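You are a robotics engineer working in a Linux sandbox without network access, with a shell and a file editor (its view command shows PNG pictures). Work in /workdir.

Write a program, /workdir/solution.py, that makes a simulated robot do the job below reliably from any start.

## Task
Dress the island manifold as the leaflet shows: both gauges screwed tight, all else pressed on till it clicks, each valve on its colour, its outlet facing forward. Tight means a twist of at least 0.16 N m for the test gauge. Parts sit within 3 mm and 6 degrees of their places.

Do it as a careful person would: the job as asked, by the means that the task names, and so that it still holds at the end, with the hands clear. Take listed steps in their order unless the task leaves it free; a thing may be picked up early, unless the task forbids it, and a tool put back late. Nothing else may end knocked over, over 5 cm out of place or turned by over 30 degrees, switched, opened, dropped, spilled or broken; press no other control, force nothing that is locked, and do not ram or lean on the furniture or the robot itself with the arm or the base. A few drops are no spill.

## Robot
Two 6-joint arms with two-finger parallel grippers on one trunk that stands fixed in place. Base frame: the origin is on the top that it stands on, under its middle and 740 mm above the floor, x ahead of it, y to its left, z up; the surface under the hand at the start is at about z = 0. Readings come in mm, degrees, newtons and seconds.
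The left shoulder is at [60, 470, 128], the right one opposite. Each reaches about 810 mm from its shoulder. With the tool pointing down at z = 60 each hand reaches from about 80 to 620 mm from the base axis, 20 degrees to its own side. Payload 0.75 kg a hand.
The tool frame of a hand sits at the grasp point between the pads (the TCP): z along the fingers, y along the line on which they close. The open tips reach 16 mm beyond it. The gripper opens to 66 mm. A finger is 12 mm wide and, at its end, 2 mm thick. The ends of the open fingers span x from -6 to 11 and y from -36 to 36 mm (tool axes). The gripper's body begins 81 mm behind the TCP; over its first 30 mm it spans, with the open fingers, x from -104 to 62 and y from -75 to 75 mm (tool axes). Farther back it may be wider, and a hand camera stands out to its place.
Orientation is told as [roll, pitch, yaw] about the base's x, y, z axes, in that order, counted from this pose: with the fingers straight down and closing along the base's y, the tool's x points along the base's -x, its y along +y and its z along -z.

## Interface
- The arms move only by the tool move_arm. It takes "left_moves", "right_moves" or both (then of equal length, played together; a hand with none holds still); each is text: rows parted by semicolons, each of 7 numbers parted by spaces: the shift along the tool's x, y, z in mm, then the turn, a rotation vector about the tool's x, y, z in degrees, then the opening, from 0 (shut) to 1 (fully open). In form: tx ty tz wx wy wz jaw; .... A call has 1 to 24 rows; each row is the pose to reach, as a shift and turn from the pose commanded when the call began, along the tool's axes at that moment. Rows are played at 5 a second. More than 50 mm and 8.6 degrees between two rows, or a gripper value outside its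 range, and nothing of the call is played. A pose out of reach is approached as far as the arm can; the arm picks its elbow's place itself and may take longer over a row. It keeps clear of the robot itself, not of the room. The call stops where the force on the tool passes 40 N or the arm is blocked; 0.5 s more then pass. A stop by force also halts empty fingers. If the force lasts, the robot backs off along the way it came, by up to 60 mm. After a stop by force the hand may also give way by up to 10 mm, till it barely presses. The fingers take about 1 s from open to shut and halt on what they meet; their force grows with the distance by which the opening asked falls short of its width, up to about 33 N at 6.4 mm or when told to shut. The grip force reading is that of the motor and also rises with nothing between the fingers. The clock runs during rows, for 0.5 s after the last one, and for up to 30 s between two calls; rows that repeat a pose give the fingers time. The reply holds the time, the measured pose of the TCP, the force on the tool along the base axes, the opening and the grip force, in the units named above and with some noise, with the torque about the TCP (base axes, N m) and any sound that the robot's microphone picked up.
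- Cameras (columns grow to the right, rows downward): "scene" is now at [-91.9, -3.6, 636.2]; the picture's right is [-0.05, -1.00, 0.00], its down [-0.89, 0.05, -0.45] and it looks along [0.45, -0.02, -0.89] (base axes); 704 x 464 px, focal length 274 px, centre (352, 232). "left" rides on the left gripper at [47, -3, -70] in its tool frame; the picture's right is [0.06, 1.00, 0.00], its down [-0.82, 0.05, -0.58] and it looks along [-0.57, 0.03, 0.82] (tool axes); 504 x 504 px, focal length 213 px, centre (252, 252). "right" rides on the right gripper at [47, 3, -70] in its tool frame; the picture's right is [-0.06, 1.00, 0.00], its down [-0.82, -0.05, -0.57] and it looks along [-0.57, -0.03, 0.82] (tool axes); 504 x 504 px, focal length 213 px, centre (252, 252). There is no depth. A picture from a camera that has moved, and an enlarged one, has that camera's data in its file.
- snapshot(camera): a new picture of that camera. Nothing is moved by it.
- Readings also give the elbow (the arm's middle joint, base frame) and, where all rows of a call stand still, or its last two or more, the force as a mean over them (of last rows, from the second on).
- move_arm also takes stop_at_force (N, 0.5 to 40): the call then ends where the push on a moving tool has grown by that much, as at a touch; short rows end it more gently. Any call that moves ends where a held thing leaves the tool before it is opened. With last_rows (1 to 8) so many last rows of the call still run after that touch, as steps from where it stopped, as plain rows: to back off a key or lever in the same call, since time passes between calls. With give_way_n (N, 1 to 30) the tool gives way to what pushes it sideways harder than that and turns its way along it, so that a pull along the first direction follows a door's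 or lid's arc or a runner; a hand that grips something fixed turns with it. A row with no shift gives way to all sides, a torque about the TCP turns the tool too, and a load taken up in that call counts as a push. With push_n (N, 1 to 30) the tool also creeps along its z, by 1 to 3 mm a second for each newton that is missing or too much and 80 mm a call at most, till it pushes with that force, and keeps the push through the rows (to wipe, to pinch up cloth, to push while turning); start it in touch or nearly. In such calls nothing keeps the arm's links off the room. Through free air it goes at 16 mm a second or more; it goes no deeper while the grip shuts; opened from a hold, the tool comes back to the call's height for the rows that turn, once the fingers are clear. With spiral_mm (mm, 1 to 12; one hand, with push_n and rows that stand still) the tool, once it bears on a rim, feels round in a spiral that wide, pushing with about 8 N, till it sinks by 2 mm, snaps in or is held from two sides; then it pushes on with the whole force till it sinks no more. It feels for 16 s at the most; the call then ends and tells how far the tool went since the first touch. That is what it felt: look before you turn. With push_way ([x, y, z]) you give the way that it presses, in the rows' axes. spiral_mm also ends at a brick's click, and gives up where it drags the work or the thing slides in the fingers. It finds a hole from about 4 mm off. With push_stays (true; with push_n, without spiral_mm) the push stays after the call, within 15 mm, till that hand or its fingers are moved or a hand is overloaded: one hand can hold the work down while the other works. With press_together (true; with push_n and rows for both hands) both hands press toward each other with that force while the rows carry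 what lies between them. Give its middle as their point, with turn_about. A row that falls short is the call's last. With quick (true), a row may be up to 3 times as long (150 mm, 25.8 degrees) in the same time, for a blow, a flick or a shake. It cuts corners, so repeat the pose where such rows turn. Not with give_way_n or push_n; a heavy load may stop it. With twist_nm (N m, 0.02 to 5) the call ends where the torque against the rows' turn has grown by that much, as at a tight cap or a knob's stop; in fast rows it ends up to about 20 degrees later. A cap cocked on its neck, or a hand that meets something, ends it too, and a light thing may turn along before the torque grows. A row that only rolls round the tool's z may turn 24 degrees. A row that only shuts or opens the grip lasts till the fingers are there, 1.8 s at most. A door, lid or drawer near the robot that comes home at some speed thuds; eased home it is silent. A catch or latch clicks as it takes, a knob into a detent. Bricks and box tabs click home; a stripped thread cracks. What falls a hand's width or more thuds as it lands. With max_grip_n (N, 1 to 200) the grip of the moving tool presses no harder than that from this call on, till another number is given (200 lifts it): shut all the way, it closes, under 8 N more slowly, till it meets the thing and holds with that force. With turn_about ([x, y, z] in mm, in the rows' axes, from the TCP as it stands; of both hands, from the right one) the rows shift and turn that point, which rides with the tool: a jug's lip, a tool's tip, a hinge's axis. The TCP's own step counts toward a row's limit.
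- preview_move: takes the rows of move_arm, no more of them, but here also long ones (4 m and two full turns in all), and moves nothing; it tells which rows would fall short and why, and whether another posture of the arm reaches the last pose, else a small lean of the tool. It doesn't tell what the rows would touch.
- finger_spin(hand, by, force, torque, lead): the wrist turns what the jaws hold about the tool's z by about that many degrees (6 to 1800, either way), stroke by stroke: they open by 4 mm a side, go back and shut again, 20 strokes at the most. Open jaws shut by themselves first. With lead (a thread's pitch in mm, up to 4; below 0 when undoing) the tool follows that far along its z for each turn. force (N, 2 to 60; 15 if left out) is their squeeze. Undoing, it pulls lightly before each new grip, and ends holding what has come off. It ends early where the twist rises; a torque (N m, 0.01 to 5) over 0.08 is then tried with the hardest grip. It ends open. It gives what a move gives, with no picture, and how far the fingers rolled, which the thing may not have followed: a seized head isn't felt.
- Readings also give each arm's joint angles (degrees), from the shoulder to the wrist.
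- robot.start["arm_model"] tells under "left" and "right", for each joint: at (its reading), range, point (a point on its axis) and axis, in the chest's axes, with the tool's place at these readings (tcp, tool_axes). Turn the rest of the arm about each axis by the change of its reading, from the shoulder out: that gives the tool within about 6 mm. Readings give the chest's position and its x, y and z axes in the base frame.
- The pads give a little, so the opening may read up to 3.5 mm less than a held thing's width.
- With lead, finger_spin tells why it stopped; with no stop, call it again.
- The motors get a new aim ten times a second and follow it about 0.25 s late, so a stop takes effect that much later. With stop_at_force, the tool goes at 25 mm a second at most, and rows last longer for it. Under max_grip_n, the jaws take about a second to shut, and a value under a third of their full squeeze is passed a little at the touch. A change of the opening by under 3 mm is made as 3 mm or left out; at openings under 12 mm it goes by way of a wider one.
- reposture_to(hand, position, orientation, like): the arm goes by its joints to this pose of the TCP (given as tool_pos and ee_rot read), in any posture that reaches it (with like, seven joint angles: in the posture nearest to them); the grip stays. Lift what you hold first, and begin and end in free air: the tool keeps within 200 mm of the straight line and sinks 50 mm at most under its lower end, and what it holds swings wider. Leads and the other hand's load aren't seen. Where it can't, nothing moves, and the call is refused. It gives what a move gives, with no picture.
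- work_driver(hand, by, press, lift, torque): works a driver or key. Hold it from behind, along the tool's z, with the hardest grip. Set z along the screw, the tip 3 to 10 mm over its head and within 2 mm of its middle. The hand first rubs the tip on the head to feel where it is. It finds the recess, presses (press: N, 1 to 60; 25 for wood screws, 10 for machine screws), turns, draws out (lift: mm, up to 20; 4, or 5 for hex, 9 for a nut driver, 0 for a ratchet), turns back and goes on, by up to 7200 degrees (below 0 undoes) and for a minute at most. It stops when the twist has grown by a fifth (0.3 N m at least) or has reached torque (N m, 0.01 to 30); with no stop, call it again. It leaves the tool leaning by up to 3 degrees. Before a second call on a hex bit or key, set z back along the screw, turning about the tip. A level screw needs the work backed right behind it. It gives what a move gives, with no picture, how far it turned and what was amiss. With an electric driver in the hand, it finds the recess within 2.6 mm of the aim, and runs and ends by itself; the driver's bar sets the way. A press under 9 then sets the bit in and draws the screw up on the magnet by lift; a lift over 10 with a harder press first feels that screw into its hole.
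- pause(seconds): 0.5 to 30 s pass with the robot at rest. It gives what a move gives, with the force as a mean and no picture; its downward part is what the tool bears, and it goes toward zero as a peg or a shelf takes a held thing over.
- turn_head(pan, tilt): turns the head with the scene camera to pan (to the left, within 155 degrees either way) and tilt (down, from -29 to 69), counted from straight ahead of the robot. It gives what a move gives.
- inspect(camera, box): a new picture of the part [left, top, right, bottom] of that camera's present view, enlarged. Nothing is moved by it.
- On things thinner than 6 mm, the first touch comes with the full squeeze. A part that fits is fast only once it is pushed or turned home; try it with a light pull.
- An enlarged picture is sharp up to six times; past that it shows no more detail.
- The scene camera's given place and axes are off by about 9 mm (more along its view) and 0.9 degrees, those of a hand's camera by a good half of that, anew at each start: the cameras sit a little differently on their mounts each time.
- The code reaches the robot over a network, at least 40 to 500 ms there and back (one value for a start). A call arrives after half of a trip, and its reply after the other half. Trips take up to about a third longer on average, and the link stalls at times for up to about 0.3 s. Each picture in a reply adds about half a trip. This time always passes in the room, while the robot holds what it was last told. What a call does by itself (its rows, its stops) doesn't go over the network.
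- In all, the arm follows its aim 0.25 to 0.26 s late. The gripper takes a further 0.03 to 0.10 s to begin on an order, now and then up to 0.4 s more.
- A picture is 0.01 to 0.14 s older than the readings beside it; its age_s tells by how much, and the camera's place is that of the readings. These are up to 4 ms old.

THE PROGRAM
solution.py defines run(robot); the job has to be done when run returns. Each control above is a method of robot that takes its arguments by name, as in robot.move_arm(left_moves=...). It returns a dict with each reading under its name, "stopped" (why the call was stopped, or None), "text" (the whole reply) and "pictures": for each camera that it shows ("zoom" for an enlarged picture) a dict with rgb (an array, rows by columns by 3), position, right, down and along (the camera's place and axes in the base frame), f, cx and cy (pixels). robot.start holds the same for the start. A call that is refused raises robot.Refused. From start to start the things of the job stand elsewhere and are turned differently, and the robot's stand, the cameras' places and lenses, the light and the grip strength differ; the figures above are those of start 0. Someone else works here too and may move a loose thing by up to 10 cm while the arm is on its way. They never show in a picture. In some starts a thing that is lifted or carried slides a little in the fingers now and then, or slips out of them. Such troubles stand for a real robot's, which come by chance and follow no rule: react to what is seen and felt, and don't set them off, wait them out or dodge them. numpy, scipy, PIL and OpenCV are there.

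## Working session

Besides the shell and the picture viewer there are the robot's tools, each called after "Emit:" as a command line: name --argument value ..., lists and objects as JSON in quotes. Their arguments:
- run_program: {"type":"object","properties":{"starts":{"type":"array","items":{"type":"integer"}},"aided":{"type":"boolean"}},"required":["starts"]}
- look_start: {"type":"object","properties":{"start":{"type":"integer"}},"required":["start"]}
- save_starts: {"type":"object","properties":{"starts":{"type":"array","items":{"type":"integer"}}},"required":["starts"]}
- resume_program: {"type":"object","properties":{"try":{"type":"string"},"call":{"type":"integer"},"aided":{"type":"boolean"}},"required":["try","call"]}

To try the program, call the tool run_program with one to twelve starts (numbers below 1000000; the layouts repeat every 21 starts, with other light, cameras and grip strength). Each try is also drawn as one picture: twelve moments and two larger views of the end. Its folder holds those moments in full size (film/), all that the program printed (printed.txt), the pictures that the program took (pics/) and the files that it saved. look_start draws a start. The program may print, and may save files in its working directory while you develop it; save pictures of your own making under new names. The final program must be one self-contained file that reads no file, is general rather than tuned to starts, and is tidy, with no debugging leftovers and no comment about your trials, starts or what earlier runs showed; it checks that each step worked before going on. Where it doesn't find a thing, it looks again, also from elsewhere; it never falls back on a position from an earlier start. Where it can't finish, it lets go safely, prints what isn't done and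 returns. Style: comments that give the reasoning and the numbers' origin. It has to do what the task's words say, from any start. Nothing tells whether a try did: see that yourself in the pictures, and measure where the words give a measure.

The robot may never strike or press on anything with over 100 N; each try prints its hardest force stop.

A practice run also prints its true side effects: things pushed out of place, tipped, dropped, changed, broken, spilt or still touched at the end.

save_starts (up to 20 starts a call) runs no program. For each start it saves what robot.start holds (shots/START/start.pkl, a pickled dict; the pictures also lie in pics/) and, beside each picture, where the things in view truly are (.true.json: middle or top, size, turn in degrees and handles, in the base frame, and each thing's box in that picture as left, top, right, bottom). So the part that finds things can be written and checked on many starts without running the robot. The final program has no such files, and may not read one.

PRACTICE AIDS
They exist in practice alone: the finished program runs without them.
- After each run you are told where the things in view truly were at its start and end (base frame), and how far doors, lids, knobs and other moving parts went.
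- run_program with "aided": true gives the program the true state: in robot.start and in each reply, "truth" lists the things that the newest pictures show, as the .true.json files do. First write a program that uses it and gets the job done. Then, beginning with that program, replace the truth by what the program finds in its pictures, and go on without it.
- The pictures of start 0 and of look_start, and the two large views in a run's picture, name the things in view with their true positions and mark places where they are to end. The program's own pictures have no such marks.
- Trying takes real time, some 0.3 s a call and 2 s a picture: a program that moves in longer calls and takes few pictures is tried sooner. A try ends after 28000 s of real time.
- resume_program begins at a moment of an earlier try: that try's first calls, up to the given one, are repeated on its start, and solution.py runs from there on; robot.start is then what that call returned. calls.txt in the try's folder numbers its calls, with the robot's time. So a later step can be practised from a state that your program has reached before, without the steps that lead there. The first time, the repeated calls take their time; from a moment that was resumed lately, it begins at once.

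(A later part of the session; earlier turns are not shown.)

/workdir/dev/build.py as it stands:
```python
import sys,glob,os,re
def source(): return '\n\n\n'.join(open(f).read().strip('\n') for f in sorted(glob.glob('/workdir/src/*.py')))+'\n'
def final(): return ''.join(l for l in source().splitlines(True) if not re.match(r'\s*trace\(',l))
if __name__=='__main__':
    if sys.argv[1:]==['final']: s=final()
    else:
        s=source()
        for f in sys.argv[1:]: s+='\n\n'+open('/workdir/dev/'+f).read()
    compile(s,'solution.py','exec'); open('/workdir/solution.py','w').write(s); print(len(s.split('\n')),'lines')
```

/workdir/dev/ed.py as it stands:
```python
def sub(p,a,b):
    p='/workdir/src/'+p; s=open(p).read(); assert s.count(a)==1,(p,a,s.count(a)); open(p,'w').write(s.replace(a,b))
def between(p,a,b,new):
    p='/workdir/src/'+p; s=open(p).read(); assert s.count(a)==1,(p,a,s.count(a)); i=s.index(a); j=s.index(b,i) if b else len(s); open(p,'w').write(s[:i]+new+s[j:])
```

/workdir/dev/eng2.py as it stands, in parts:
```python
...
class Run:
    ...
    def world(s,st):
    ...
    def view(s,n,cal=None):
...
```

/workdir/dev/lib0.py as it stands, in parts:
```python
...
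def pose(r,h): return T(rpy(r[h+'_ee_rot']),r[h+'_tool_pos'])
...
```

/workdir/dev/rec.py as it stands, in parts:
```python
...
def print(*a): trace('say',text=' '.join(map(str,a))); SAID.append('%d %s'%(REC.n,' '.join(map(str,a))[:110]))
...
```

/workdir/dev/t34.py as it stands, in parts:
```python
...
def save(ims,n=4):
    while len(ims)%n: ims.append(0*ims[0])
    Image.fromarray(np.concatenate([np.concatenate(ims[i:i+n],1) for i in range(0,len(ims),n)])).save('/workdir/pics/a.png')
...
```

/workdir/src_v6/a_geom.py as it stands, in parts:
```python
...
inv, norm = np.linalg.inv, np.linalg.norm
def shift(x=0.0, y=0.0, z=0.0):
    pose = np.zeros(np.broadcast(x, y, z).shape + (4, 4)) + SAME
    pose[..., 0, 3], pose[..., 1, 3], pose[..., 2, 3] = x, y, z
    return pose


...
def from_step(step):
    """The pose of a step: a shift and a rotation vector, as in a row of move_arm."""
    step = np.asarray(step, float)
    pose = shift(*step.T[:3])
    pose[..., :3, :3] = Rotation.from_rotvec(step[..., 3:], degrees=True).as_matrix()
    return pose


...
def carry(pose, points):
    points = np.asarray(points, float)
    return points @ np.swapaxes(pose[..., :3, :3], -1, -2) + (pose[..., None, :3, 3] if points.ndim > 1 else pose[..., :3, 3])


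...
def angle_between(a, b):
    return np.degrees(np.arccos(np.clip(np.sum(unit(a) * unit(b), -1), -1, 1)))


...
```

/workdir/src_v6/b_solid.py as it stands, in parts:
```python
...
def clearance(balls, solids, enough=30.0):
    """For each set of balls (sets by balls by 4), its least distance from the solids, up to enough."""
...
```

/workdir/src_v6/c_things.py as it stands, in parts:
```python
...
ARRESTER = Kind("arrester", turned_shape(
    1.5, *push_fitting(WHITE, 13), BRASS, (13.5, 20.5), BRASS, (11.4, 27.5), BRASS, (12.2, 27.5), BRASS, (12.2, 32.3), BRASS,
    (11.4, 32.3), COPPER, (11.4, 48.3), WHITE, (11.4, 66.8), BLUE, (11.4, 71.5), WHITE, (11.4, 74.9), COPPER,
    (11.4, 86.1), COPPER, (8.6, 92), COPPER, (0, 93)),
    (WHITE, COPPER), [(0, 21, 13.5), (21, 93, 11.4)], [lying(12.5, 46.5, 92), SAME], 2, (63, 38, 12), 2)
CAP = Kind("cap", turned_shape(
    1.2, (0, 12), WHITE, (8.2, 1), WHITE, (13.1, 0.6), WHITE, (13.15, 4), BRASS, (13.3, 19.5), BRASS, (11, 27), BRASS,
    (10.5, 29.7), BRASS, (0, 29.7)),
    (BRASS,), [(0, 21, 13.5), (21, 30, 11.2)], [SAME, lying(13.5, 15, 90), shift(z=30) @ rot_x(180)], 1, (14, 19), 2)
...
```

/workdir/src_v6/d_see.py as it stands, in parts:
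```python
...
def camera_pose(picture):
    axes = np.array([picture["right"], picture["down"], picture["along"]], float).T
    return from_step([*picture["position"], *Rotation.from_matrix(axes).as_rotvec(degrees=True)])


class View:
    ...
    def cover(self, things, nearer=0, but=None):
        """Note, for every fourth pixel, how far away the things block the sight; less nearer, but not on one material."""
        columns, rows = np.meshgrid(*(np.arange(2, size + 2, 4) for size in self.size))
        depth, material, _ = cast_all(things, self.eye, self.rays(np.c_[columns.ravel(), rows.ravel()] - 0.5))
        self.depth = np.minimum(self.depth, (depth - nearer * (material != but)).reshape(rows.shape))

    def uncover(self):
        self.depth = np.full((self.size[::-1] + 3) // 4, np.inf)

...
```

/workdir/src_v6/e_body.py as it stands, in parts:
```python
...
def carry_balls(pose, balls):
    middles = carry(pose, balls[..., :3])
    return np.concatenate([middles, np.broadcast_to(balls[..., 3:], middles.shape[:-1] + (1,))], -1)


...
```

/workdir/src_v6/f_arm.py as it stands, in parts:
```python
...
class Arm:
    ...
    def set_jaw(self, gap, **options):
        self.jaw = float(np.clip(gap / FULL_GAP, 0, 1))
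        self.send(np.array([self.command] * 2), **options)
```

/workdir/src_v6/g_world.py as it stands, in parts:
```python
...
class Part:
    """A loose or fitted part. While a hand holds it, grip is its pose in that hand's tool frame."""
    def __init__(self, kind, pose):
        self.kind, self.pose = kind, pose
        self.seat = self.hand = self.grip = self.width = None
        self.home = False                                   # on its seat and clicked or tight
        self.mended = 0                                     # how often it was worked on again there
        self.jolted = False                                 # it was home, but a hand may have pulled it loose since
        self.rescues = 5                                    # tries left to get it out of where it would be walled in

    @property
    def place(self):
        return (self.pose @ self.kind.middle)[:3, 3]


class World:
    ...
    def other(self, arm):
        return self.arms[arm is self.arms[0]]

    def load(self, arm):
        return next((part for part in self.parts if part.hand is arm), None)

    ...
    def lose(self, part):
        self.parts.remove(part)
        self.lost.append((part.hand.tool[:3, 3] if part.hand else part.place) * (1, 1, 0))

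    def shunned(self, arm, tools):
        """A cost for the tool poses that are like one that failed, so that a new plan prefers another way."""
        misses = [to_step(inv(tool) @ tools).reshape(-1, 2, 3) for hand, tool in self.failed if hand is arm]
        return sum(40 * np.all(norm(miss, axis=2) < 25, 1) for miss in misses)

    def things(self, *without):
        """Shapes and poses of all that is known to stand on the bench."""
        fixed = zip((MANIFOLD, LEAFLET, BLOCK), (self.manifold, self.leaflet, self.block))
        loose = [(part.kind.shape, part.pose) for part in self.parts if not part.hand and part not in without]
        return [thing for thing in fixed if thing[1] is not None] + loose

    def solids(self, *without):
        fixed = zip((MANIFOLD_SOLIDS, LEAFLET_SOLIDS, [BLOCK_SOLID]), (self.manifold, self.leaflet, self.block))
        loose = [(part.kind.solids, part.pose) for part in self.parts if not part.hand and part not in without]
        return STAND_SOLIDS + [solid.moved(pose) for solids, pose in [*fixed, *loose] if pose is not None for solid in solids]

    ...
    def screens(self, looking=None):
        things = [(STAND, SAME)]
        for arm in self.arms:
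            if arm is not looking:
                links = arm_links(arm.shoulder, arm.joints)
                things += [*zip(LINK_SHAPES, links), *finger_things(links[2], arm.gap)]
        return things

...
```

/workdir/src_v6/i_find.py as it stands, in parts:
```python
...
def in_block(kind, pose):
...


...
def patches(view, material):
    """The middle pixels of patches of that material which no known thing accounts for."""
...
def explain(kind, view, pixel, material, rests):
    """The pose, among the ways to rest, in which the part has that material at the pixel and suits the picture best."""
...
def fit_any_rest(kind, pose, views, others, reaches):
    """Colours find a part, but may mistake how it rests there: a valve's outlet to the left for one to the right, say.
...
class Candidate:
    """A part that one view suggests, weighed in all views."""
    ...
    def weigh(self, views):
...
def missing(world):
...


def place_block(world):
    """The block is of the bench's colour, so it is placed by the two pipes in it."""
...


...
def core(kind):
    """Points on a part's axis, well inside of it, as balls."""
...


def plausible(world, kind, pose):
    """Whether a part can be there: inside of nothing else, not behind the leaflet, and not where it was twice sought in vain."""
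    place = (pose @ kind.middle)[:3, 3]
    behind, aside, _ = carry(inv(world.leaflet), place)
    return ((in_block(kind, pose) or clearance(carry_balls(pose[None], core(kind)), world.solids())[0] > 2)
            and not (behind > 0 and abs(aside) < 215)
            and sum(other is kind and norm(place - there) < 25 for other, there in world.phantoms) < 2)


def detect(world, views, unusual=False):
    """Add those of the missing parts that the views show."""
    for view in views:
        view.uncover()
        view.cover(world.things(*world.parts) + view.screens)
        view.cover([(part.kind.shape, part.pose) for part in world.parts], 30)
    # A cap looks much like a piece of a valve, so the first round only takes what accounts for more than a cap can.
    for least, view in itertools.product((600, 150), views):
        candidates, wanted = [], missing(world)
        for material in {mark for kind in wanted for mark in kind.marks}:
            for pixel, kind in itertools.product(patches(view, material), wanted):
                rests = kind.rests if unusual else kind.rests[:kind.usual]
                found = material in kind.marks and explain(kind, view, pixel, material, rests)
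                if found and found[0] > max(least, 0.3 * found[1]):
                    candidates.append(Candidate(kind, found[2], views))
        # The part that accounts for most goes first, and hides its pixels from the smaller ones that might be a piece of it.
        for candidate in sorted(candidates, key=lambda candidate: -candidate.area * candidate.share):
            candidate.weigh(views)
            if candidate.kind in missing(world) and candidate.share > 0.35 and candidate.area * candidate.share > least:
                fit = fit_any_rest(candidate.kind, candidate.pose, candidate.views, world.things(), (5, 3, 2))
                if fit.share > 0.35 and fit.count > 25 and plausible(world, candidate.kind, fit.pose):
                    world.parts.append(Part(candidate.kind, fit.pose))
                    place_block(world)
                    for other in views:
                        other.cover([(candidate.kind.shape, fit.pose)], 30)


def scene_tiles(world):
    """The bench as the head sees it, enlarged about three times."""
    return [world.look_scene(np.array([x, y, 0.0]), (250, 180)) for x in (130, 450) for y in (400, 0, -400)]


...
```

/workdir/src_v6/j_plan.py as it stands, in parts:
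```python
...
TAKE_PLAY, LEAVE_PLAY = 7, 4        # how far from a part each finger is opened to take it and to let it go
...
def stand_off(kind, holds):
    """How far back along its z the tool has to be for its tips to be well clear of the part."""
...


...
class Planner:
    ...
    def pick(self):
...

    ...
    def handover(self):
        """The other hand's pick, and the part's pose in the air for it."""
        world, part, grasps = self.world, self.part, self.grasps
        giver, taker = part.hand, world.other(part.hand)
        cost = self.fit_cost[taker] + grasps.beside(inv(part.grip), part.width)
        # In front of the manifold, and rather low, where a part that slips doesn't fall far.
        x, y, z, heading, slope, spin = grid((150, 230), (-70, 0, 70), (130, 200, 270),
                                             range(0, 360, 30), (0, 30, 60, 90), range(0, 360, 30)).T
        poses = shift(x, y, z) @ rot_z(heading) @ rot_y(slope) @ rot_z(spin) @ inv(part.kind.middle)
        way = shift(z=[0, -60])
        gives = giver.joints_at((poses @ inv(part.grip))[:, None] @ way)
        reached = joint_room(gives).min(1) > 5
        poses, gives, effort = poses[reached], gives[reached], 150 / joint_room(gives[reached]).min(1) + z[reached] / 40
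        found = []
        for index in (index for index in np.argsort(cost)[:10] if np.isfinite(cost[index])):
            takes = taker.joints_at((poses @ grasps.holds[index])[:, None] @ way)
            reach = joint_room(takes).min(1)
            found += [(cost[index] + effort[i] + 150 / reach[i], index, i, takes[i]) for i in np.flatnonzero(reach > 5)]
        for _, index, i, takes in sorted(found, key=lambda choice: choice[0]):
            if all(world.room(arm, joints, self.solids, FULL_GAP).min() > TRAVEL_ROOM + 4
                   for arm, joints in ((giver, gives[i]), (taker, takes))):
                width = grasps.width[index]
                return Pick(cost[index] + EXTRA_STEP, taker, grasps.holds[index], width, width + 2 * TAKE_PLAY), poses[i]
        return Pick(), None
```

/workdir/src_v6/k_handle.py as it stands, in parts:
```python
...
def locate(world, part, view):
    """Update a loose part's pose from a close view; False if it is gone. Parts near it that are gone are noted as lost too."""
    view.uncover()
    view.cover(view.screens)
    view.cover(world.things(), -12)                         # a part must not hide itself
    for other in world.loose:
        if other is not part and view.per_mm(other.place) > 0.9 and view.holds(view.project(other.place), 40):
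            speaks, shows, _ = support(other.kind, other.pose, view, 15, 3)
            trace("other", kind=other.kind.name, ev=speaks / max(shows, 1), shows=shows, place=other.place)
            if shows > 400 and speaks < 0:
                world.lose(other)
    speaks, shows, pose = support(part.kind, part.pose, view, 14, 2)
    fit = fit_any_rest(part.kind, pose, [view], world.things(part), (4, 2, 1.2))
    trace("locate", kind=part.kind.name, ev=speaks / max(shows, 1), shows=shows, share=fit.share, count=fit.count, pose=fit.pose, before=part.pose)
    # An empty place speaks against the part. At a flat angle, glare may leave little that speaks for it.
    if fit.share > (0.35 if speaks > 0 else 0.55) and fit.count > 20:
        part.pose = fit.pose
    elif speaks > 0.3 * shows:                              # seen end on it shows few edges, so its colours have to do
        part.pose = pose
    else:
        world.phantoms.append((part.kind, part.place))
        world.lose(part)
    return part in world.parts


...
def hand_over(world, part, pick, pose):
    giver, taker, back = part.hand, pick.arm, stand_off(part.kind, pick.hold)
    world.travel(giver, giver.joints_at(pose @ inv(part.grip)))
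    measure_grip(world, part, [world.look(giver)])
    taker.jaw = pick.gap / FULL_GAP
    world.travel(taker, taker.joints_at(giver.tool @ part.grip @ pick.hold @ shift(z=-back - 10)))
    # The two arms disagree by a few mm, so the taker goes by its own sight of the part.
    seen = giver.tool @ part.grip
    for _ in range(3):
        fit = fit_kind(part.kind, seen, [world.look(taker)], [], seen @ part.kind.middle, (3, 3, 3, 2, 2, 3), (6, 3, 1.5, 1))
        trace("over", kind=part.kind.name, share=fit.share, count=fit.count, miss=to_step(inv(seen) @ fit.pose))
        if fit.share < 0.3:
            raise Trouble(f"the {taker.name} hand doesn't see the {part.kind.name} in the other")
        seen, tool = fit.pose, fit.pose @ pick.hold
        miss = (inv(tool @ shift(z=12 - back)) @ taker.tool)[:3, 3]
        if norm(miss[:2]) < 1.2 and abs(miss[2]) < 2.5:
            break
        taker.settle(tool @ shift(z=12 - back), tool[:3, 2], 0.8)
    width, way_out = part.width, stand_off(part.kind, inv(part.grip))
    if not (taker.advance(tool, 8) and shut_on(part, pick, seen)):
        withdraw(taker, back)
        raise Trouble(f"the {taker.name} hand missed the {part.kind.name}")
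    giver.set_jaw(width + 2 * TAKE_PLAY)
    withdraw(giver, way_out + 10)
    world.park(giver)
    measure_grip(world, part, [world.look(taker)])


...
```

```bash
cd /workdir/dev; cp ../final_v1.py ../solution.py; python3 ana.py 039_start88 | head -30; cat eng2.py; cat ../runs/038_start88/pics/384_right.json; echo; cat ../runs/038_start88/pics/429_right.json
```

```text
46   90 take arrester [448, 131, 12] ('left', 69) | calls 10 pics 3 sim 46 cpu 2
56  136 set_down arrester [448, 132, 12]  | calls 9 pics 1 sim 21 cpu 12
65  157 take gauge [307, -240, 25] ('right', 63) | calls 12 pics 3 sim 34 cpu 3
77  191 set_down gauge [306, -241, 25]  | calls 11 pics 1 sim 29 cpu 5
88  220 take gauge [165, 150, 25] ('left', 8) | calls 11 pics 3 sim 25 cpu 1
99  245 fit_part gauge [165, 152, 25]  | calls 47 pics 8 sim 93 cpu 9
146  338 take gauge [324, -324, 25] ('right', 63) | calls 11 pics 3 sim 25 cpu 3
157  364 set_down gauge [324, -325, 25]  | calls 9 pics 1 sim 24 cpu 1
166  388 take gauge [165, 150, 25] ('left', 8) | calls 11 pics 3 sim 21 cpu 1
177  409 fit_part gauge [163, 152, 25]  | calls 47 pics 10 sim 90 cpu 7
224  499 take red pipe [441, 339, 61] ('left', 8) | calls 12 pics 3 sim 26 cpu 1
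236  525 fit_part red pipe [440, 339, 61]  | calls 29 pics 8 sim 44 cpu 5
265  569 take blue pipe [428, 284, 61] ('left', 7) | calls 11 pics 3 sim 20 cpu 1
276  589 fit_part blue pipe [427, 285, 61]  | calls 38 pics 12 sim 63 cpu 7
314  652 take cap [463, -188, 15] ('right', 13) | calls 10 pics 3 sim 20 cpu 1
324  672 fit_part cap [462, -188, 15]  | calls 27 pics 8 sim 40 cpu 5
351  712 take arrester [365, 400, 12] ('left', 27) | calls 10 pics 3 sim 21 cpu 1
361  733 fit_part arrester [362, 398, 12]  | calls 24 pics 8 sim 44 cpu 10
385  777 take arrester [372, -482, 12] ('right', 29) | calls 12 pics 3 sim 25 cpu 1
397  802 fit_part arrester [371, -482, 12]  | calls 27 pics 11 sim 44 cpu 9
424  846 take red valve [107, 78, 12] ('left', 57) | calls 10 pics 3 sim 22 cpu 2
434  868 hand_over red valve [106, 78, 12] ('right', 49) | calls 13 pics 4 sim 26 cpu 1
447  894 fit_part red valve [106, 78, 12]  | calls 25 pics 8 sim 41 cpu 6
472  936 take yellow valve [192, 482, 12] ('left', 52) | calls 11 pics 3 sim 22 cpu 2
483  957 hand_over yellow valve [191, 483, 12] ('right', 44) | calls 18 pics 4 sim 39 cpu 1
501  996 fit_part yellow valve [191, 483, 12]  | calls 25 pics 8 sim 40 cpu 7
526 1036 take blue valve [175, 15, 12] ('left', 55) | calls 13 pics 3 sim 27 cpu 2
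539 1063 hand_over blue valve [175, 15, 12] ('right', 52) | calls 17 pics 4 sim 36 cpu 1
556 1099 fit_part blue valve [175, 15, 12]  | calls 27 pics 8 sim 44 cpu 6
583 1143 take green valve [282, 352, 12] ('left', 49) | calls 11 pics 3 sim 24 cpu 2
import sys,time,pickle,glob,json,os
sys.path.insert(0,'/workdir/dev')
import build
exec(compile(build.source(),'/workdir/dev/_src.py','exec')); open('/workdir/dev/_src.py','w').write(build.source())
from tools import *
np.set_printoptions(suppress=True,precision=2,linewidth=170)
class Shot:
    def __init__(s,k): s.start=pickle.load(open(f'/workdir/shots/{k}/start.pkl','rb'))
    def snapshot(s,camera): return s.start
    def inspect(s,camera,box): return {'pictures':{'zoom':s.start['pictures']['scene']}}
def show(view,k=1):
    im=np.clip(view.colour*150,0,255).astype(np.uint8)
    return cv2.resize(im,None,fx=k,fy=k,interpolation=cv2.INTER_CUBIC)
def overlay(view,things,others=[],k=2,reach=3,im=None):
    im=show(view,k) if im is None else im
    P,n,m=expected_edges(things,view,others)
    if len(P):
        u=view.project(P); o=find_edges(view,u,n,m,reach)
        for a,b in zip(u,o): cv2.circle(im,tuple(((a+.5)*k*16-8).astype(int).tolist()),14,(0,255,0) if abs(b)<1.3 else ((255,0,255) if np.isfinite(b) else (0,255,255)),-1,cv2.LINE_AA,4)
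    return im
def wire(im,view,things,k=1,col=(0,255,255)):
    for s,p in things:
        P=carry(p,s.contour(carry(inv(p),view.eye))[0]); P=P[(P-view.eye)@view.pose[:3,2]>10]
        for a in view.project(P):
            if np.abs(a).max()<3000: cv2.circle(im,tuple(((a+.5)*k).astype(int).tolist()),1,col,-1)
    return im
KN={k.name:k for k in KINDS}
def kind_of(n):
    n=n.replace(' banded','').replace('test ','').replace('water hammer ','').replace(' supply','').replace('brass stop end','cap')
    return KN.get(n)
class Run:
    def __init__(s,d):
        s.d=d=d if '/' in d else glob.glob(f'/workdir/runs/{d}')[0]
        s.L=load(d); s.T=pickle.load(open(d+'/trace.pkl','rb')); s.start=pickle.load(open(d+'/start.pkl','rb'))
        s.views=[t for t in s.T if t['tag']=='view']; s.byn={t['n']:t for t in s.views}
    def world(s,st):
        w=World.__new__(World); w.robot=None; w.arms=[]
        for n,d in st['arms'].items():
            a=Arm.__new__(Arm); a.__dict__.update(d); w.arms.append(a)
            if 'sums' not in d: a.sums=np.eye(6,7); a.sums[3:,6]=-a.bias[:3,3]
        w.__dict__.update(st['world']); w.parts=[]
        A={a.name:a for a in w.arms}
        w.phantoms=[(KN[k],p) for k,p in getattr(w,'phantoms',[])]; w.lost=list(getattr(w,'lost',[]))
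        for d in st['parts']:
            p=Part(None,None); p.__dict__.update(d); p.kind=KN[d['kind']]; p.seat=None if d['seat'] is None else SEATS[d['seat']]
            p.hand=A.get(d['hand']); w.parts.append(p)
        w.failed=[(A[a],t) for a,t in getattr(w,'failed',[])]
        return w
    def pic(s,n):
        p=dict(list(s.L[n-1]['pics'].values())[0]); p['rgb']=np.array(Image.open(p['file']).convert('RGB')); return p
    def view(s,n,cal=None):
        t=s.byn[n]; w=s.world(t['state']); p=s.pic(n); cam=t['camera']
        if cal is not None:
            for a,b in zip(w.arms,cal.arms): a.offsets,a.mount=b.offsets,b.mount
            w.scene_fix,w.manifold,w.leaflet=cal.scene_fix,cal.manifold,cal.leaflet
        class R:
            def snapshot(self,camera): return {'pictures':{camera:p}}
        w.robot=R()
        v=w.look_scene() if cam=='scene' else w.look(w.arms[cam=='right']); v.w=w; v.n=n; v.cam=cam; v.rgb=p['rgb']; return v
    def truth(s):
        th={}
        for e in [s.start]+s.L:
            for t in e.get('truth') or []: th[(t['name'],tuple(t['centre']))]=t
        return list(th.values())
def truth_poses(t):
    k=kind_of(t['name']); x,y,z=t['centre']
    if 'valve' in k.name: return [shift(x,y)@rot_z(t['yaw'])@r@shift(-7.4,0,1) for r in k.rests[:2]]
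    if k is ARRESTER: return [shift(x,y)@rot_z(t['yaw'])@k.rests[0]]
    return [shift(x,y)@k.rests[0]]
def trace(*a,**k): pass
{"position": [316.4, -532.2, 134.1], "right": [-0.7214, 0.6915, 0.0358], "down": [0.5824, 0.5781, 0.5715], "along": [0.3746, 0.4332, -0.8198], "f": 212.9, "cx": 252.0, "cy": 252.0, "age_s": 0.099}
{"position": [388.9, -470.0, 135.0], "right": [-0.4117, 0.9111, -0.021], "down": [0.8967, 0.401, -0.1875], "along": [-0.1625, -0.096, -0.9821], "f": 212.9, "cx": 252.0, "cy": 252.0, "age_s": 0.096}
```

```bash
cd /workdir; python3 - <<'EOF'
from PIL import Image, ImageDraw
names=['387_zoom','388_zoom','389_zoom','390_zoom','391_zoom','392_zoom','393_zoom','056_zoom']
S=Image.new('RGB',(3*560,3*380))
for i,n in enumerate(names):
    im=Image.open(f'runs/038_start88/pics/{n}.png').convert('RGB'); im.thumbnail((560,380)); ImageDraw.Draw(im).text((4,4),n,fill=(255,255,0)); S.paste(im,((i%3)*560,(i//3)*380))
S.save('/tmp/s.png')
EOF
```

```text
(no output)
```

View /tmp/s.png

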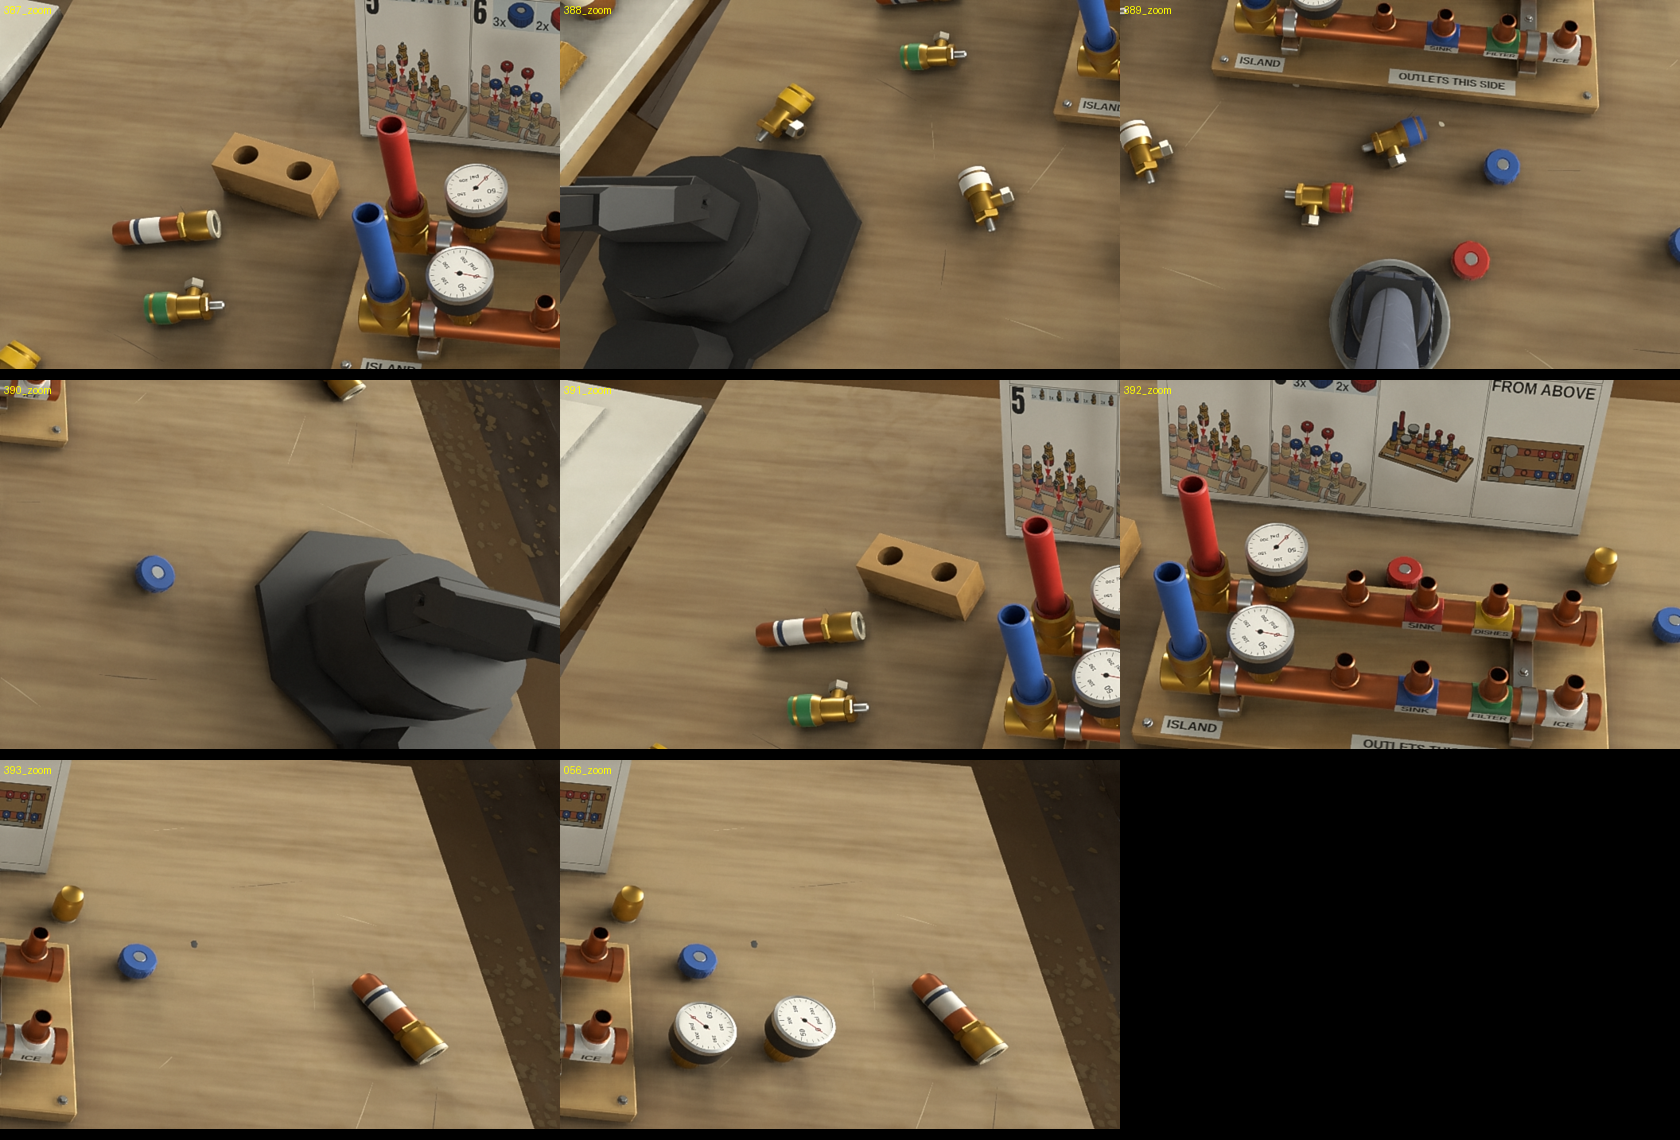

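```bash
cd /workdir/dev; export OMP_NUM_THREADS=1 OPENBLAS_NUM_THREADS=1; cat > t88.py <<'EOF'
exec(open('/workdir/dev/eng2.py').read())
R=Run('039_start88')
D='/workdir/runs/038_start88/pics/'
def pic(name):
    p={k:(np.array(v) if isinstance(v,list) else v) for k,v in json.load(open(D+name+'.json')).items()}
    p['rgb']=np.array(Image.open(D+name+'.png').convert('RGB')); return p
class Fake:
    def __init__(s): s.next=None
    def snapshot(s,camera): return {'pictures':{camera:pic(s.next)}}
    def inspect(s,camera,box): return {'pictures':{'zoom':pic(s.next)}}
def look(w,name):
    w.robot.next=name
    if 'zoom' in name:
        p=pic(name); return w.view('scene',p,w.scene_fix@camera_pose(p),w.screens())
    return w.look(w.arms['right' in name])
def parts(w): 
    for p in w.parts: print('  ',p.kind.name,p.place.round(0),'seat' if p.seat else '')
if __name__=='__main__':
    zs=[t for t in R.views if t['camera']=='scene']
    print([t['n'] for t in zs][:14])
    t=[t for t in zs if t['n']>=40][0]; print(t['n'])
    w=R.world(t['state']); w.robot=Fake(); w.parts=[]
    views=[look(w,'%03d_zoom'%n) for n in range(51,57)]
    hv=[look(w,n) for n in '012_left 015_left 017_left 020_left 022_left 025_left 027_left 032_right 034_right 037_right 039_right 042_right 045_right 047_right'.split()]
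    for v in hv: v.screens=[s for s in v.screens]
    detect(w,views+hv,False); parts(w); print([k.name for k in missing(w)])
EOF
python3 t88.py
```

```text
[7, 8, 9, 40, 41, 42, 43, 44, 45, 46, 103, 110, 115, 146]
40
   green valve [281. 352.  12.] 
   yellow valve [192. 481.  12.] 
   white valve [127. 256.  12.] 
   gauge [ 307. -240.   25.] 
   red valve [107.  78.  12.] 
   red handwheel [ 64. -69.  10.] 
   blue handwheel [159. -94.  10.] 
   blue valve [175.  15.  12.] 
   gauge [ 324. -324.   25.] 
   blue handwheel [ 104. -269.   10.] 
   blue pipe [428. 284.  61.] 
   red pipe [441. 339.  61.] 
   arrester [449. 132.  12.] 
   red handwheel [432.  -2.  10.] 
   blue handwheel [ 404. -252.   10.] 
   cap [ 463. -188.   15.] 
   arrester [ 372. -482.   12.] 
[]
```

```bash
cd /workdir/dev; export OMP_NUM_THREADS=1 OPENBLAS_NUM_THREADS=1; cat > t88b.py <<'EOF'
__name__='x'
exec(open('/workdir/dev/t88.py').read())
zs=[t for t in R.views if t['camera']=='scene']
t=[t for t in zs if t['n']>=40][0]
rng=np.random.default_rng(int(sys.argv[1]))
for i in range(14):
    w=R.world(t['state']); w.robot=Fake(); w.parts=[]
    w.scene_fix=from_step(rng.normal(size=6)*(1,1,1,.1,.1,.1))@w.scene_fix
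    views=[look(w,'%03d_zoom'%n) for n in range(51,57)]
    hv=[look(w,n) for n in '012_left 015_left 017_left 020_left 022_left 025_left 027_left 032_right 034_right 037_right 039_right 042_right 045_right 047_right'.split()]
    detect(w,views+hv,False)
    print(i,[k.name for k in missing(w)],[(p.kind.name,p.place.round(0).tolist()) for p in w.parts if p.kind in(CAP,ARRESTER)],flush=True)
EOF
(python3 t88b.py 1 > /tmp/a.txt &  python3 t88b.py 2 > /tmp/b.txt; wait); cat /tmp/a.txt /tmp/b.txt
```

```text
0 ['arrester'] [('arrester', [448.0, 132.0, 12.0]), ('cap', [353.0, -498.0, 15.0])]
1 ['arrester'] [('arrester', [448.0, 132.0, 12.0]), ('cap', [352.0, -498.0, 15.0])]
2 [] [('arrester', [448.0, 131.0, 12.0]), ('arrester', [371.0, -483.0, 12.0]), ('cap', [462.0, -188.0, 15.0])]
3 ['arrester'] [('arrester', [448.0, 132.0, 12.0]), ('cap', [346.0, -497.0, 14.0])]
4 ['arrester'] [('arrester', [447.0, 130.0, 12.0]), ('cap', [349.0, -501.0, 15.0])]
5 [] [('arrester', [448.0, 130.0, 12.0]), ('arrester', [373.0, -481.0, 12.0]), ('cap', [463.0, -188.0, 15.0])]
6 ['arrester'] [('arrester', [447.0, 129.0, 12.0]), ('cap', [350.0, -498.0, 14.0])]
7 ['arrester'] [('arrester', [449.0, 131.0, 12.0]), ('cap', [346.0, -499.0, 14.0])]
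8 [] [('arrester', [448.0, 131.0, 12.0]), ('arrester', [373.0, -482.0, 12.0]), ('cap', [463.0, -187.0, 15.0])]
9 [] [('arrester', [451.0, 131.0, 12.0]), ('cap', [466.0, -190.0, 15.0]), ('arrester', [374.0, -485.0, 12.0])]
10 ['arrester'] [('arrester', [448.0, 131.0, 12.0]), ('cap', [351.0, -499.0, 15.0])]
11 [] [('arrester', [448.0, 132.0, 12.0]), ('arrester', [371.0, -481.0, 12.0]), ('cap', [463.0, -187.0, 15.0])]
12 [] [('arrester', [449.0, 132.0, 12.0]), ('arrester', [371.0, -483.0, 12.0]), ('cap', [462.0, -188.0, 15.0])]
13 [] [('arrester', [448.0, 130.0, 12.0]), ('arrester', [373.0, -485.0, 12.0]), ('cap', [465.0, -190.0, 15.0])]
0 [] [('arrester', [448.0, 132.0, 12.0]), ('arrester', [374.0, -482.0, 12.0]), ('cap', [463.0, -187.0, 15.0])]
1 ['arrester'] [('arrester', [448.0, 132.0, 12.0]), ('cap', [346.0, -497.0, 14.0])]
2 ['arrester'] [('arrester', [449.0, 131.0, 12.0]), ('cap', [351.0, -500.0, 15.0])]
3 [] [('arrester', [448.0, 131.0, 12.0]), ('cap', [463.0, -188.0, 15.0]), ('arrester', [373.0, -483.0, 12.0])]
4 [] [('arrester', [449.0, 131.0, 12.0]), ('arrester', [374.0, -486.0, 12.0]), ('cap', [465.0, -189.0, 15.0])]
5 [] [('arrester', [449.0, 131.0, 12.0]), ('arrester', [374.0, -482.0, 12.0]), ('cap', [465.0, -188.0, 15.0])]
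6 [] [('arrester', [448.0, 134.0, 12.0]), ('cap', [464.0, -185.0, 15.0]), ('arrester', [372.0, -479.0, 12.0])]
7 [] [('arrester', [448.0, 132.0, 12.0]), ('cap', [463.0, -188.0, 15.0]), ('arrester', [372.0, -482.0, 12.0])]
8 [] [('arrester', [448.0, 134.0, 12.0]), ('cap', [464.0, -186.0, 15.0]), ('arrester', [373.0, -482.0, 12.0])]
9 [] [('arrester', [450.0, 132.0, 12.0]), ('cap', [466.0, -188.0, 15.0]), ('arrester', [373.0, -484.0, 12.0])]
10 ['arrester'] [('arrester', [447.0, 130.0, 12.0]), ('cap', [346.0, -498.0, 14.0])]
11 ['arrester'] [('arrester', [448.0, 130.0, 12.0]), ('cap', [345.0, -501.0, 14.0])]
12 ['arrester'] [('arrester', [448.0, 134.0, 12.0]), ('cap', [353.0, -498.0, 15.0])]
13 ['arrester'] [('arrester', [448.0, 132.0, 12.0]), ('cap', [346.0, -497.0, 14.0])]
```

```bash
cd /workdir/dev; export OMP_NUM_THREADS=1 OPENBLAS_NUM_THREADS=1; cat > t88c.py <<'EOF'
__name__='x'
exec(open('/workdir/dev/t88.py').read())
def trace(tag,**k): print('   ',tag,{a:(np.round(b,2) if np.ndim(b)<2 and not isinstance(b,str) else b if isinstance(b,str) else b[:3,3].round(0)) for a,b in k.items()})
t=[t for t in R.T if t['tag']=='move' and 'cap' in t['seat']][0]
w=R.world(t['state']); w.robot=Fake()
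w.parts=[p for p in w.parts if not(p.kind is CAP or (p.kind is ARRESTER and p.place[1]<0))]
cap=Part(CAP,shift(350,-498)); w.parts.append(cap)
def show2(): print([k.name for k in missing(w)],[(p.kind.name,p.place.round(0).tolist()) for p in w.parts if p.kind in(CAP,ARRESTER)],'phantoms',[(k.name,p.round(0)) for k,p in w.phantoms],flush=True)
print(locate(w,cap,look(w,'384_right'))); show2()
w.lost=[]
detect(w,[look(w,'385_right')],True); show2()
views=[look(w,'%03d_zoom'%n) for n in range(388,394)]
detect(w,views,True); show2()
detect(w,[look(w,'395_right')],True); show2()
for p in w.loose:
    if p.kind in (CAP,ARRESTER) and p.place[1]<-300: print(p.kind.name,locate(w,p,look(w,'429_right'))); show2()
w.lost=[]
detect(w,[look(w,'430_right')],True); show2()
EOF
python3 t88c.py
```

```text
    locate {'kind': 'cap', 'ev': np.float64(0.69), 'shows': np.float64(667.16), 'share': np.float64(0.6), 'count': np.int64(55), 'pose': array([ 331., -504.,   13.]), 'before': array([ 350., -498.,    0.])}
True
['arrester'] [('arrester', [365.0, 400.0, 12.0]), ('cap', [344.0, -497.0, 14.0])] phantoms []
['arrester'] [('arrester', [365.0, 400.0, 12.0]), ('cap', [344.0, -497.0, 14.0])] phantoms []
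['arrester'] [('arrester', [365.0, 400.0, 12.0]), ('cap', [344.0, -497.0, 14.0])] phantoms []
['arrester'] [('arrester', [365.0, 400.0, 12.0]), ('cap', [344.0, -497.0, 14.0])] phantoms []
    locate {'kind': 'cap', 'ev': np.float64(0.51), 'shows': np.float64(844.0), 'share': np.float64(0.54), 'count': np.int64(52), 'pose': array([ 333., -506.,   13.]), 'before': array([ 331., -504.,   13.])}
cap True
['arrester'] [('arrester', [365.0, 400.0, 12.0]), ('cap', [345.0, -497.0, 14.0])] phantoms []
['arrester'] [('arrester', [365.0, 400.0, 12.0]), ('cap', [345.0, -497.0, 14.0])] phantoms []
```

```bash
cd /workdir/dev; cat ed.py; python3 - <<'EOF'
from ed import *
between('i_find','def plausible(','def scene_tiles(','''def plausible(world, kind, pose):
    """Whether a part can be there: inside of nothing else, not behind the leaflet, and not where it was twice sought in vain."""
    place = (pose @ kind.middle)[:3, 3]
    behind, aside, _ = carry(inv(world.leaflet), place)
    return ((in_block(kind, pose) or clearance(carry_balls(pose[None], core(kind)), world.solids())[0] > 2)
            and not (behind > 0 and abs(aside) < 215) and world.doubts(kind, place) < 2)


def hide_known(world, views):
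    for view in views:
        view.uncover()
        view.cover(world.things(*world.parts) + view.screens)
        view.cover([(part.kind.shape, part.pose) for part in world.parts], 30)


def add_sighted(world, kinds, searched, views, least, unusual):
    """Add the parts of these kinds that the searched views suggest, and that account for at least so many mm2."""
    candidates = []
    for view, material in itertools.product(searched, {mark for kind in kinds for mark in kind.marks}):
        for pixel, kind in itertools.product(patches(view, material), kinds):
            rests = kind.rests if unusual else kind.rests[:kind.usual]
            found = material in kind.marks and explain(kind, view, pixel, material, rests)
            if found and found[0] > max(least, 0.3 * found[1]):
                candidates.append(Candidate(kind, found[2], views))
    # The part that accounts for most goes first, and hides its pixels from the smaller ones that might be a piece of it.
    for candidate in sorted(candidates, key=lambda candidate: -candidate.area * candidate.share):
        if candidate.kind in missing(world) and candidate.weigh(views) > least and candidate.share > 0.35:
            fit = fit_any_rest(candidate.kind, candidate.pose, candidate.views, world.things(), (5, 3, 2))
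            if fit.share > 0.35 and fit.count > 25 and plausible(world, candidate.kind, fit.pose):
                world.parts.append(Part(candidate.kind, fit.pose))
                place_block(world)
                for view in views:
                    view.cover([(candidate.kind.shape, fit.pose)], 30)


def detect(world, views, unusual=False):
    """Add those of the missing parts that the views show: first what shows large, then the best of the rest.

    A cap looks much like the socket of a valve or an arrester, so one that is known gives way to a large part in its place."""
    caps = [part for part in world.loose if part.kind is CAP]
    world.parts = [part for part in world.parts if part not in caps]
    hide_known(world, views)
    for view in views:
        add_sighted(world, [kind for kind in missing(world) if kind is not CAP], [view], views, 600, unusual)
    world.parts += [cap for cap in caps if plausible(world, CAP, cap.pose)]
    hide_known(world, views)
    add_sighted(world, missing(world), views, views, 150, unusual)


''')
EOF
grep -n "def plausible" -A3 ../src/i_find.py; grep -n "def scene_tiles" -B3 -A3 ../src/i_find.py
```

```text
def sub(p,a,b):
    p='/workdir/src/'+p; s=open(p).read(); assert s.count(a)==1,(p,a,s.count(a)); open(p,'w').write(s.replace(a,b))
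def between(p,a,b,new):
    p='/workdir/src/'+p; s=open(p).read(); assert s.count(a)==1,(p,a,s.count(a)); i=s.index(a); j=s.index(b,i) if b else len(s); open(p,'w').write(s[:i]+new+s[j:])
171:def plausible(world, kind, pose):
172-    """Whether a part can be there: inside of nothing else, not behind the leaflet, and not where it was twice sought in vain."""
173-    place = (pose @ kind.middle)[:3, 3]
174-    behind, aside, _ = carry(inv(world.leaflet), place)
204-                        other.cover([(candidate.kind.shape, fit.pose)], 30)
205-
206-
207:def scene_tiles(world):
208-    """The bench as the head sees it, enlarged about three times."""
209-    return [world.look_scene(np.array([x, y, 0.0]), (250, 180)) for x in (130, 450) for y in (400, 0, -400)]
210-Traceback (most recent call last):
  File "<stdin>", line 2, in <module>
  File "/workdir/dev/ed.py", line 4, in between
    p='/workdir/src/'+p; s=open(p).read(); assert s.count(a)==1,(p,a,s.count(a)); i=s.index(a); j=s.index(b,i) if b else len(s); open(p,'w').write(s[:i]+new+s[j:])
                           ~~~~^^^
FileNotFoundError: [Errno 2] No such file or directory: '/workdir/src/i_find'
```

```bash
cd /workdir/dev; python3 - <<'EOF'
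from ed import *
between('i_find.py','def plausible(','def scene_tiles(','''def plausible(world, kind, pose):
    """Whether a part can be there: inside of nothing else, not behind the leaflet, and not where it was twice sought in vain."""
    place = (pose @ kind.middle)[:3, 3]
    behind, aside, _ = carry(inv(world.leaflet), place)
    return ((in_block(kind, pose) or clearance(carry_balls(pose[None], core(kind)), world.solids())[0] > 2)
            and not (behind > 0 and abs(aside) < 215) and world.doubts(kind, place) < 2)


def hide_known(world, views):
    for view in views:
        view.uncover()
        view.cover(world.things(*world.parts) + view.screens)
        view.cover([(part.kind.shape, part.pose) for part in world.parts], 30)


def add_sighted(world, kinds, searched, views, least, unusual):
    """Add the parts of these kinds that the searched views suggest, and that account for at least so many mm2."""
    candidates = []
    for view, material in itertools.product(searched, {mark for kind in kinds for mark in kind.marks}):
        for pixel, kind in itertools.product(patches(view, material), kinds):
            rests = kind.rests if unusual else kind.rests[:kind.usual]
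            found = material in kind.marks and explain(kind, view, pixel, material, rests)
            if found and found[0] > max(least, 0.3 * found[1]):
                candidates.append(Candidate(kind, found[2], views))
    # The part that accounts for most goes first, and hides its pixels from the smaller ones that might be a piece of it.
    for candidate in sorted(candidates, key=lambda candidate: -candidate.area * candidate.share):
        candidate.weigh(views)
        if candidate.kind in missing(world) and candidate.share > 0.35 and candidate.area * candidate.share > least:
            fit = fit_any_rest(candidate.kind, candidate.pose, candidate.views, world.things(), (5, 3, 2))
            if fit.share > 0.35 and fit.count > 25 and plausible(world, candidate.kind, fit.pose):
                world.parts.append(Part(candidate.kind, fit.pose))
                place_block(world)
                for view in views:
                    view.cover([(candidate.kind.shape, fit.pose)], 30)


def detect(world, views, unusual=False):
    """Add those of the missing parts that the views show: first what shows large, then the best of the rest.

    A cap looks much like the socket of a valve or an arrester, so it comes late, and gives way to a large part in its place."""
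    caps = [part for part in world.loose if part.kind is CAP]
    world.parts = [part for part in world.parts if part not in caps]
    hide_known(world, views)
    for view in views:
        add_sighted(world, [kind for kind in missing(world) if kind is not CAP], [view], views, 600, unusual)
    world.parts += [cap for cap in caps if plausible(world, CAP, cap.pose)]
    hide_known(world, views)
    add_sighted(world, missing(world), views, views, 150, unusual)


''')
sub('g_world.py','''    def shunned(self, arm, tools):''','''    def refute(self, part):
        self.phantoms.append((part.kind, part.place))
        self.lose(part)

    def doubts(self, kind, place):
        """How often such a part was sought there in vain."""
        return sum(other is kind and norm(place - there) < 25 for other, there in self.phantoms)

    def shunned(self, arm, tools):''')
sub('k_handle.py','''            if shows > 400 and speaks < 0:
                world.lose(other)
''','''            if shows > 400 and speaks < 0 and not world.doubts(other.kind, other.place):    # found there again, it stays
                world.refute(other)
''')
sub('k_handle.py','''        world.phantoms.append((part.kind, part.place))
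        world.lose(part)
''','''        world.refute(part)
''')
sub('g_world.py','''        self.rescues = 5                                    # tries left to get it out of where it would be walled in
''','''        self.rescues = 5                                    # tries left to get it out of where it would be walled in
        self.offered = []                                   # the ways it pointed in handovers that went wrong
''')
sub('k_handle.py','''    giver, taker, back = part.hand, pick.arm, stand_off(part.kind, pick.hold)
''','''    giver, taker, back = part.hand, pick.arm, stand_off(part.kind, pick.hold)
    part.offered.append(pose[:3, 2])                        # till it has worked
''')
sub('k_handle.py','''    giver.set_jaw(width + 2 * TAKE_PLAY)
''','''    part.offered.pop()
    giver.set_jaw(width + 2 * TAKE_PLAY)
''')
sub('j_plan.py','''        found = []
        for index in (index''','''        # Glare that blinds the taker comes with the way in which the part points, so a new try turns it well away from that.
        effort = effort + sum(40 * (angle_between(poses[:, :3, 2], axis) < 40) for axis in part.offered)
        found = []
        for index in (index''')
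EOF
python3 lint.py 130; export OMP_NUM_THREADS=1 OPENBLAS_NUM_THREADS=1; time (python3 t88b.py 1 > /tmp/a.txt &  python3 t88b.py 2 > /tmp/b.txt; wait); cat /tmp/a.txt /tmp/b.txt | cut -c1-170; python3 t88c.py
```

```text
undefined []
Counter({110: 128, 120: 116, 130: 9})
0 [] [('arrester', [448.0, 132.0, 12.0]), ('arrester', [374.0, -482.0, 12.0]), ('cap', [464.0, -186.0, 15.0])]
1 [] [('arrester', [448.0, 132.0, 12.0]), ('arrester', [372.0, -481.0, 12.0]), ('cap', [463.0, -187.0, 15.0])]
2 [] [('arrester', [448.0, 131.0, 12.0]), ('arrester', [371.0, -483.0, 12.0]), ('cap', [462.0, -188.0, 15.0])]
3 [] [('arrester', [448.0, 132.0, 12.0]), ('arrester', [372.0, -482.0, 12.0]), ('cap', [463.0, -187.0, 15.0])]
4 [] [('arrester', [447.0, 130.0, 12.0]), ('arrester', [371.0, -486.0, 12.0]), ('cap', [461.0, -190.0, 15.0])]
5 [] [('arrester', [448.0, 130.0, 12.0]), ('arrester', [373.0, -481.0, 12.0]), ('cap', [463.0, -188.0, 15.0])]
6 [] [('arrester', [447.0, 129.0, 12.0]), ('arrester', [373.0, -486.0, 12.0]), ('cap', [462.0, -190.0, 15.0])]
7 [] [('arrester', [449.0, 131.0, 12.0]), ('arrester', [372.0, -484.0, 12.0]), ('cap', [462.0, -189.0, 15.0])]
8 [] [('arrester', [448.0, 131.0, 12.0]), ('arrester', [373.0, -482.0, 12.0]), ('cap', [463.0, -187.0, 15.0])]
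9 [] [('arrester', [451.0, 131.0, 12.0]), ('arrester', [374.0, -485.0, 12.0]), ('cap', [463.0, -189.0, 15.0])]
10 [] [('arrester', [448.0, 131.0, 12.0]), ('arrester', [372.0, -482.0, 12.0]), ('cap', [463.0, -188.0, 15.0])]
11 [] [('arrester', [448.0, 132.0, 12.0]), ('arrester', [371.0, -481.0, 12.0]), ('cap', [463.0, -187.0, 15.0])]
12 [] [('arrester', [449.0, 132.0, 12.0]), ('arrester', [371.0, -483.0, 12.0]), ('cap', [462.0, -188.0, 15.0])]
13 [] [('arrester', [448.0, 130.0, 12.0]), ('arrester', [373.0, -485.0, 12.0]), ('cap', [462.0, -189.0, 15.0])]
0 [] [('arrester', [448.0, 132.0, 12.0]), ('arrester', [374.0, -482.0, 12.0]), ('cap', [463.0, -187.0, 15.0])]
1 [] [('arrester', [448.0, 132.0, 12.0]), ('arrester', [372.0, -482.0, 12.0]), ('cap', [463.0, -187.0, 15.0])]
2 [] [('arrester', [449.0, 131.0, 12.0]), ('arrester', [372.0, -484.0, 12.0]), ('cap', [462.0, -189.0, 15.0])]
3 [] [('arrester', [448.0, 131.0, 12.0]), ('arrester', [373.0, -483.0, 12.0]), ('cap', [463.0, -188.0, 15.0])]
4 [] [('arrester', [449.0, 131.0, 12.0]), ('arrester', [374.0, -486.0, 12.0]), ('cap', [463.0, -188.0, 15.0])]
5 [] [('arrester', [449.0, 131.0, 12.0]), ('arrester', [374.0, -482.0, 12.0]), ('cap', [465.0, -188.0, 15.0])]
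6 [] [('arrester', [448.0, 134.0, 12.0]), ('arrester', [372.0, -479.0, 12.0]), ('cap', [464.0, -185.0, 15.0])]
7 [] [('arrester', [448.0, 132.0, 12.0]), ('arrester', [372.0, -482.0, 12.0]), ('cap', [463.0, -188.0, 15.0])]
8 [] [('arrester', [448.0, 134.0, 12.0]), ('arrester', [373.0, -482.0, 12.0]), ('cap', [464.0, -186.0, 15.0])]
9 [] [('arrester', [450.0, 132.0, 12.0]), ('arrester', [373.0, -484.0, 12.0]), ('cap', [464.0, -188.0, 15.0])]
10 [] [('arrester', [447.0, 130.0, 12.0]), ('arrester', [372.0, -483.0, 12.0]), ('cap', [462.0, -188.0, 15.0])]
11 [] [('arrester', [448.0, 130.0, 12.0]), ('arrester', [372.0, -486.0, 12.0]), ('cap', [461.0, -190.0, 15.0])]
12 [] [('arrester', [448.0, 134.0, 12.0]), ('arrester', [374.0, -482.0, 12.0]), ('cap', [464.0, -186.0, 15.0])]
13 [] [('arrester', [448.0, 132.0, 12.0]), ('arrester', [372.0, -482.0, 12.0]), ('cap', [463.0, -187.0, 15.0])]
    locate {'kind': 'cap', 'ev': np.float64(0.69), 'shows': np.float64(667.16), 'share': np.float64(0.6), 'count': np.int64(55), 'pose': array([ 331., -504.,   13.]), 'before': array([ 350., -498.,    0.])}
True
['arrester'] [('arrester', [365.0, 400.0, 12.0]), ('cap', [344.0, -497.0, 14.0])] phantoms []
['arrester'] [('arrester', [365.0, 400.0, 12.0]), ('cap', [344.0, -497.0, 14.0])] phantoms []
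[] [('arrester', [365.0, 400.0, 12.0]), ('arrester', [373.0, -483.0, 12.0]), ('cap', [464.0, -188.0, 15.0])] phantoms []
[] [('arrester', [365.0, 400.0, 12.0]), ('arrester', [373.0, -483.0, 12.0]), ('cap', [464.0, -188.0, 15.0])] phantoms []
    locate {'kind': 'arrester', 'ev': np.float64(0.48), 'shows': np.float64(2565.37), 'share': np.float64(0.79), 'count': np.int64(202), 'pose': array([ 331., -506.,   14.]), 'before': array([ 332., -506.,   14.])}
arrester True
[] [('arrester', [365.0, 400.0, 12.0]), ('arrester', [372.0, -482.0, 12.0]), ('cap', [464.0, -188.0, 15.0])] phantoms []
[] [('arrester', [365.0, 400.0, 12.0]), ('arrester', [372.0, -482.0, 12.0]), ('cap', [464.0, -188.0, 15.0])] phantoms []
real	4m28.458s
user	8m23.338s
sys	0m4.837s
```

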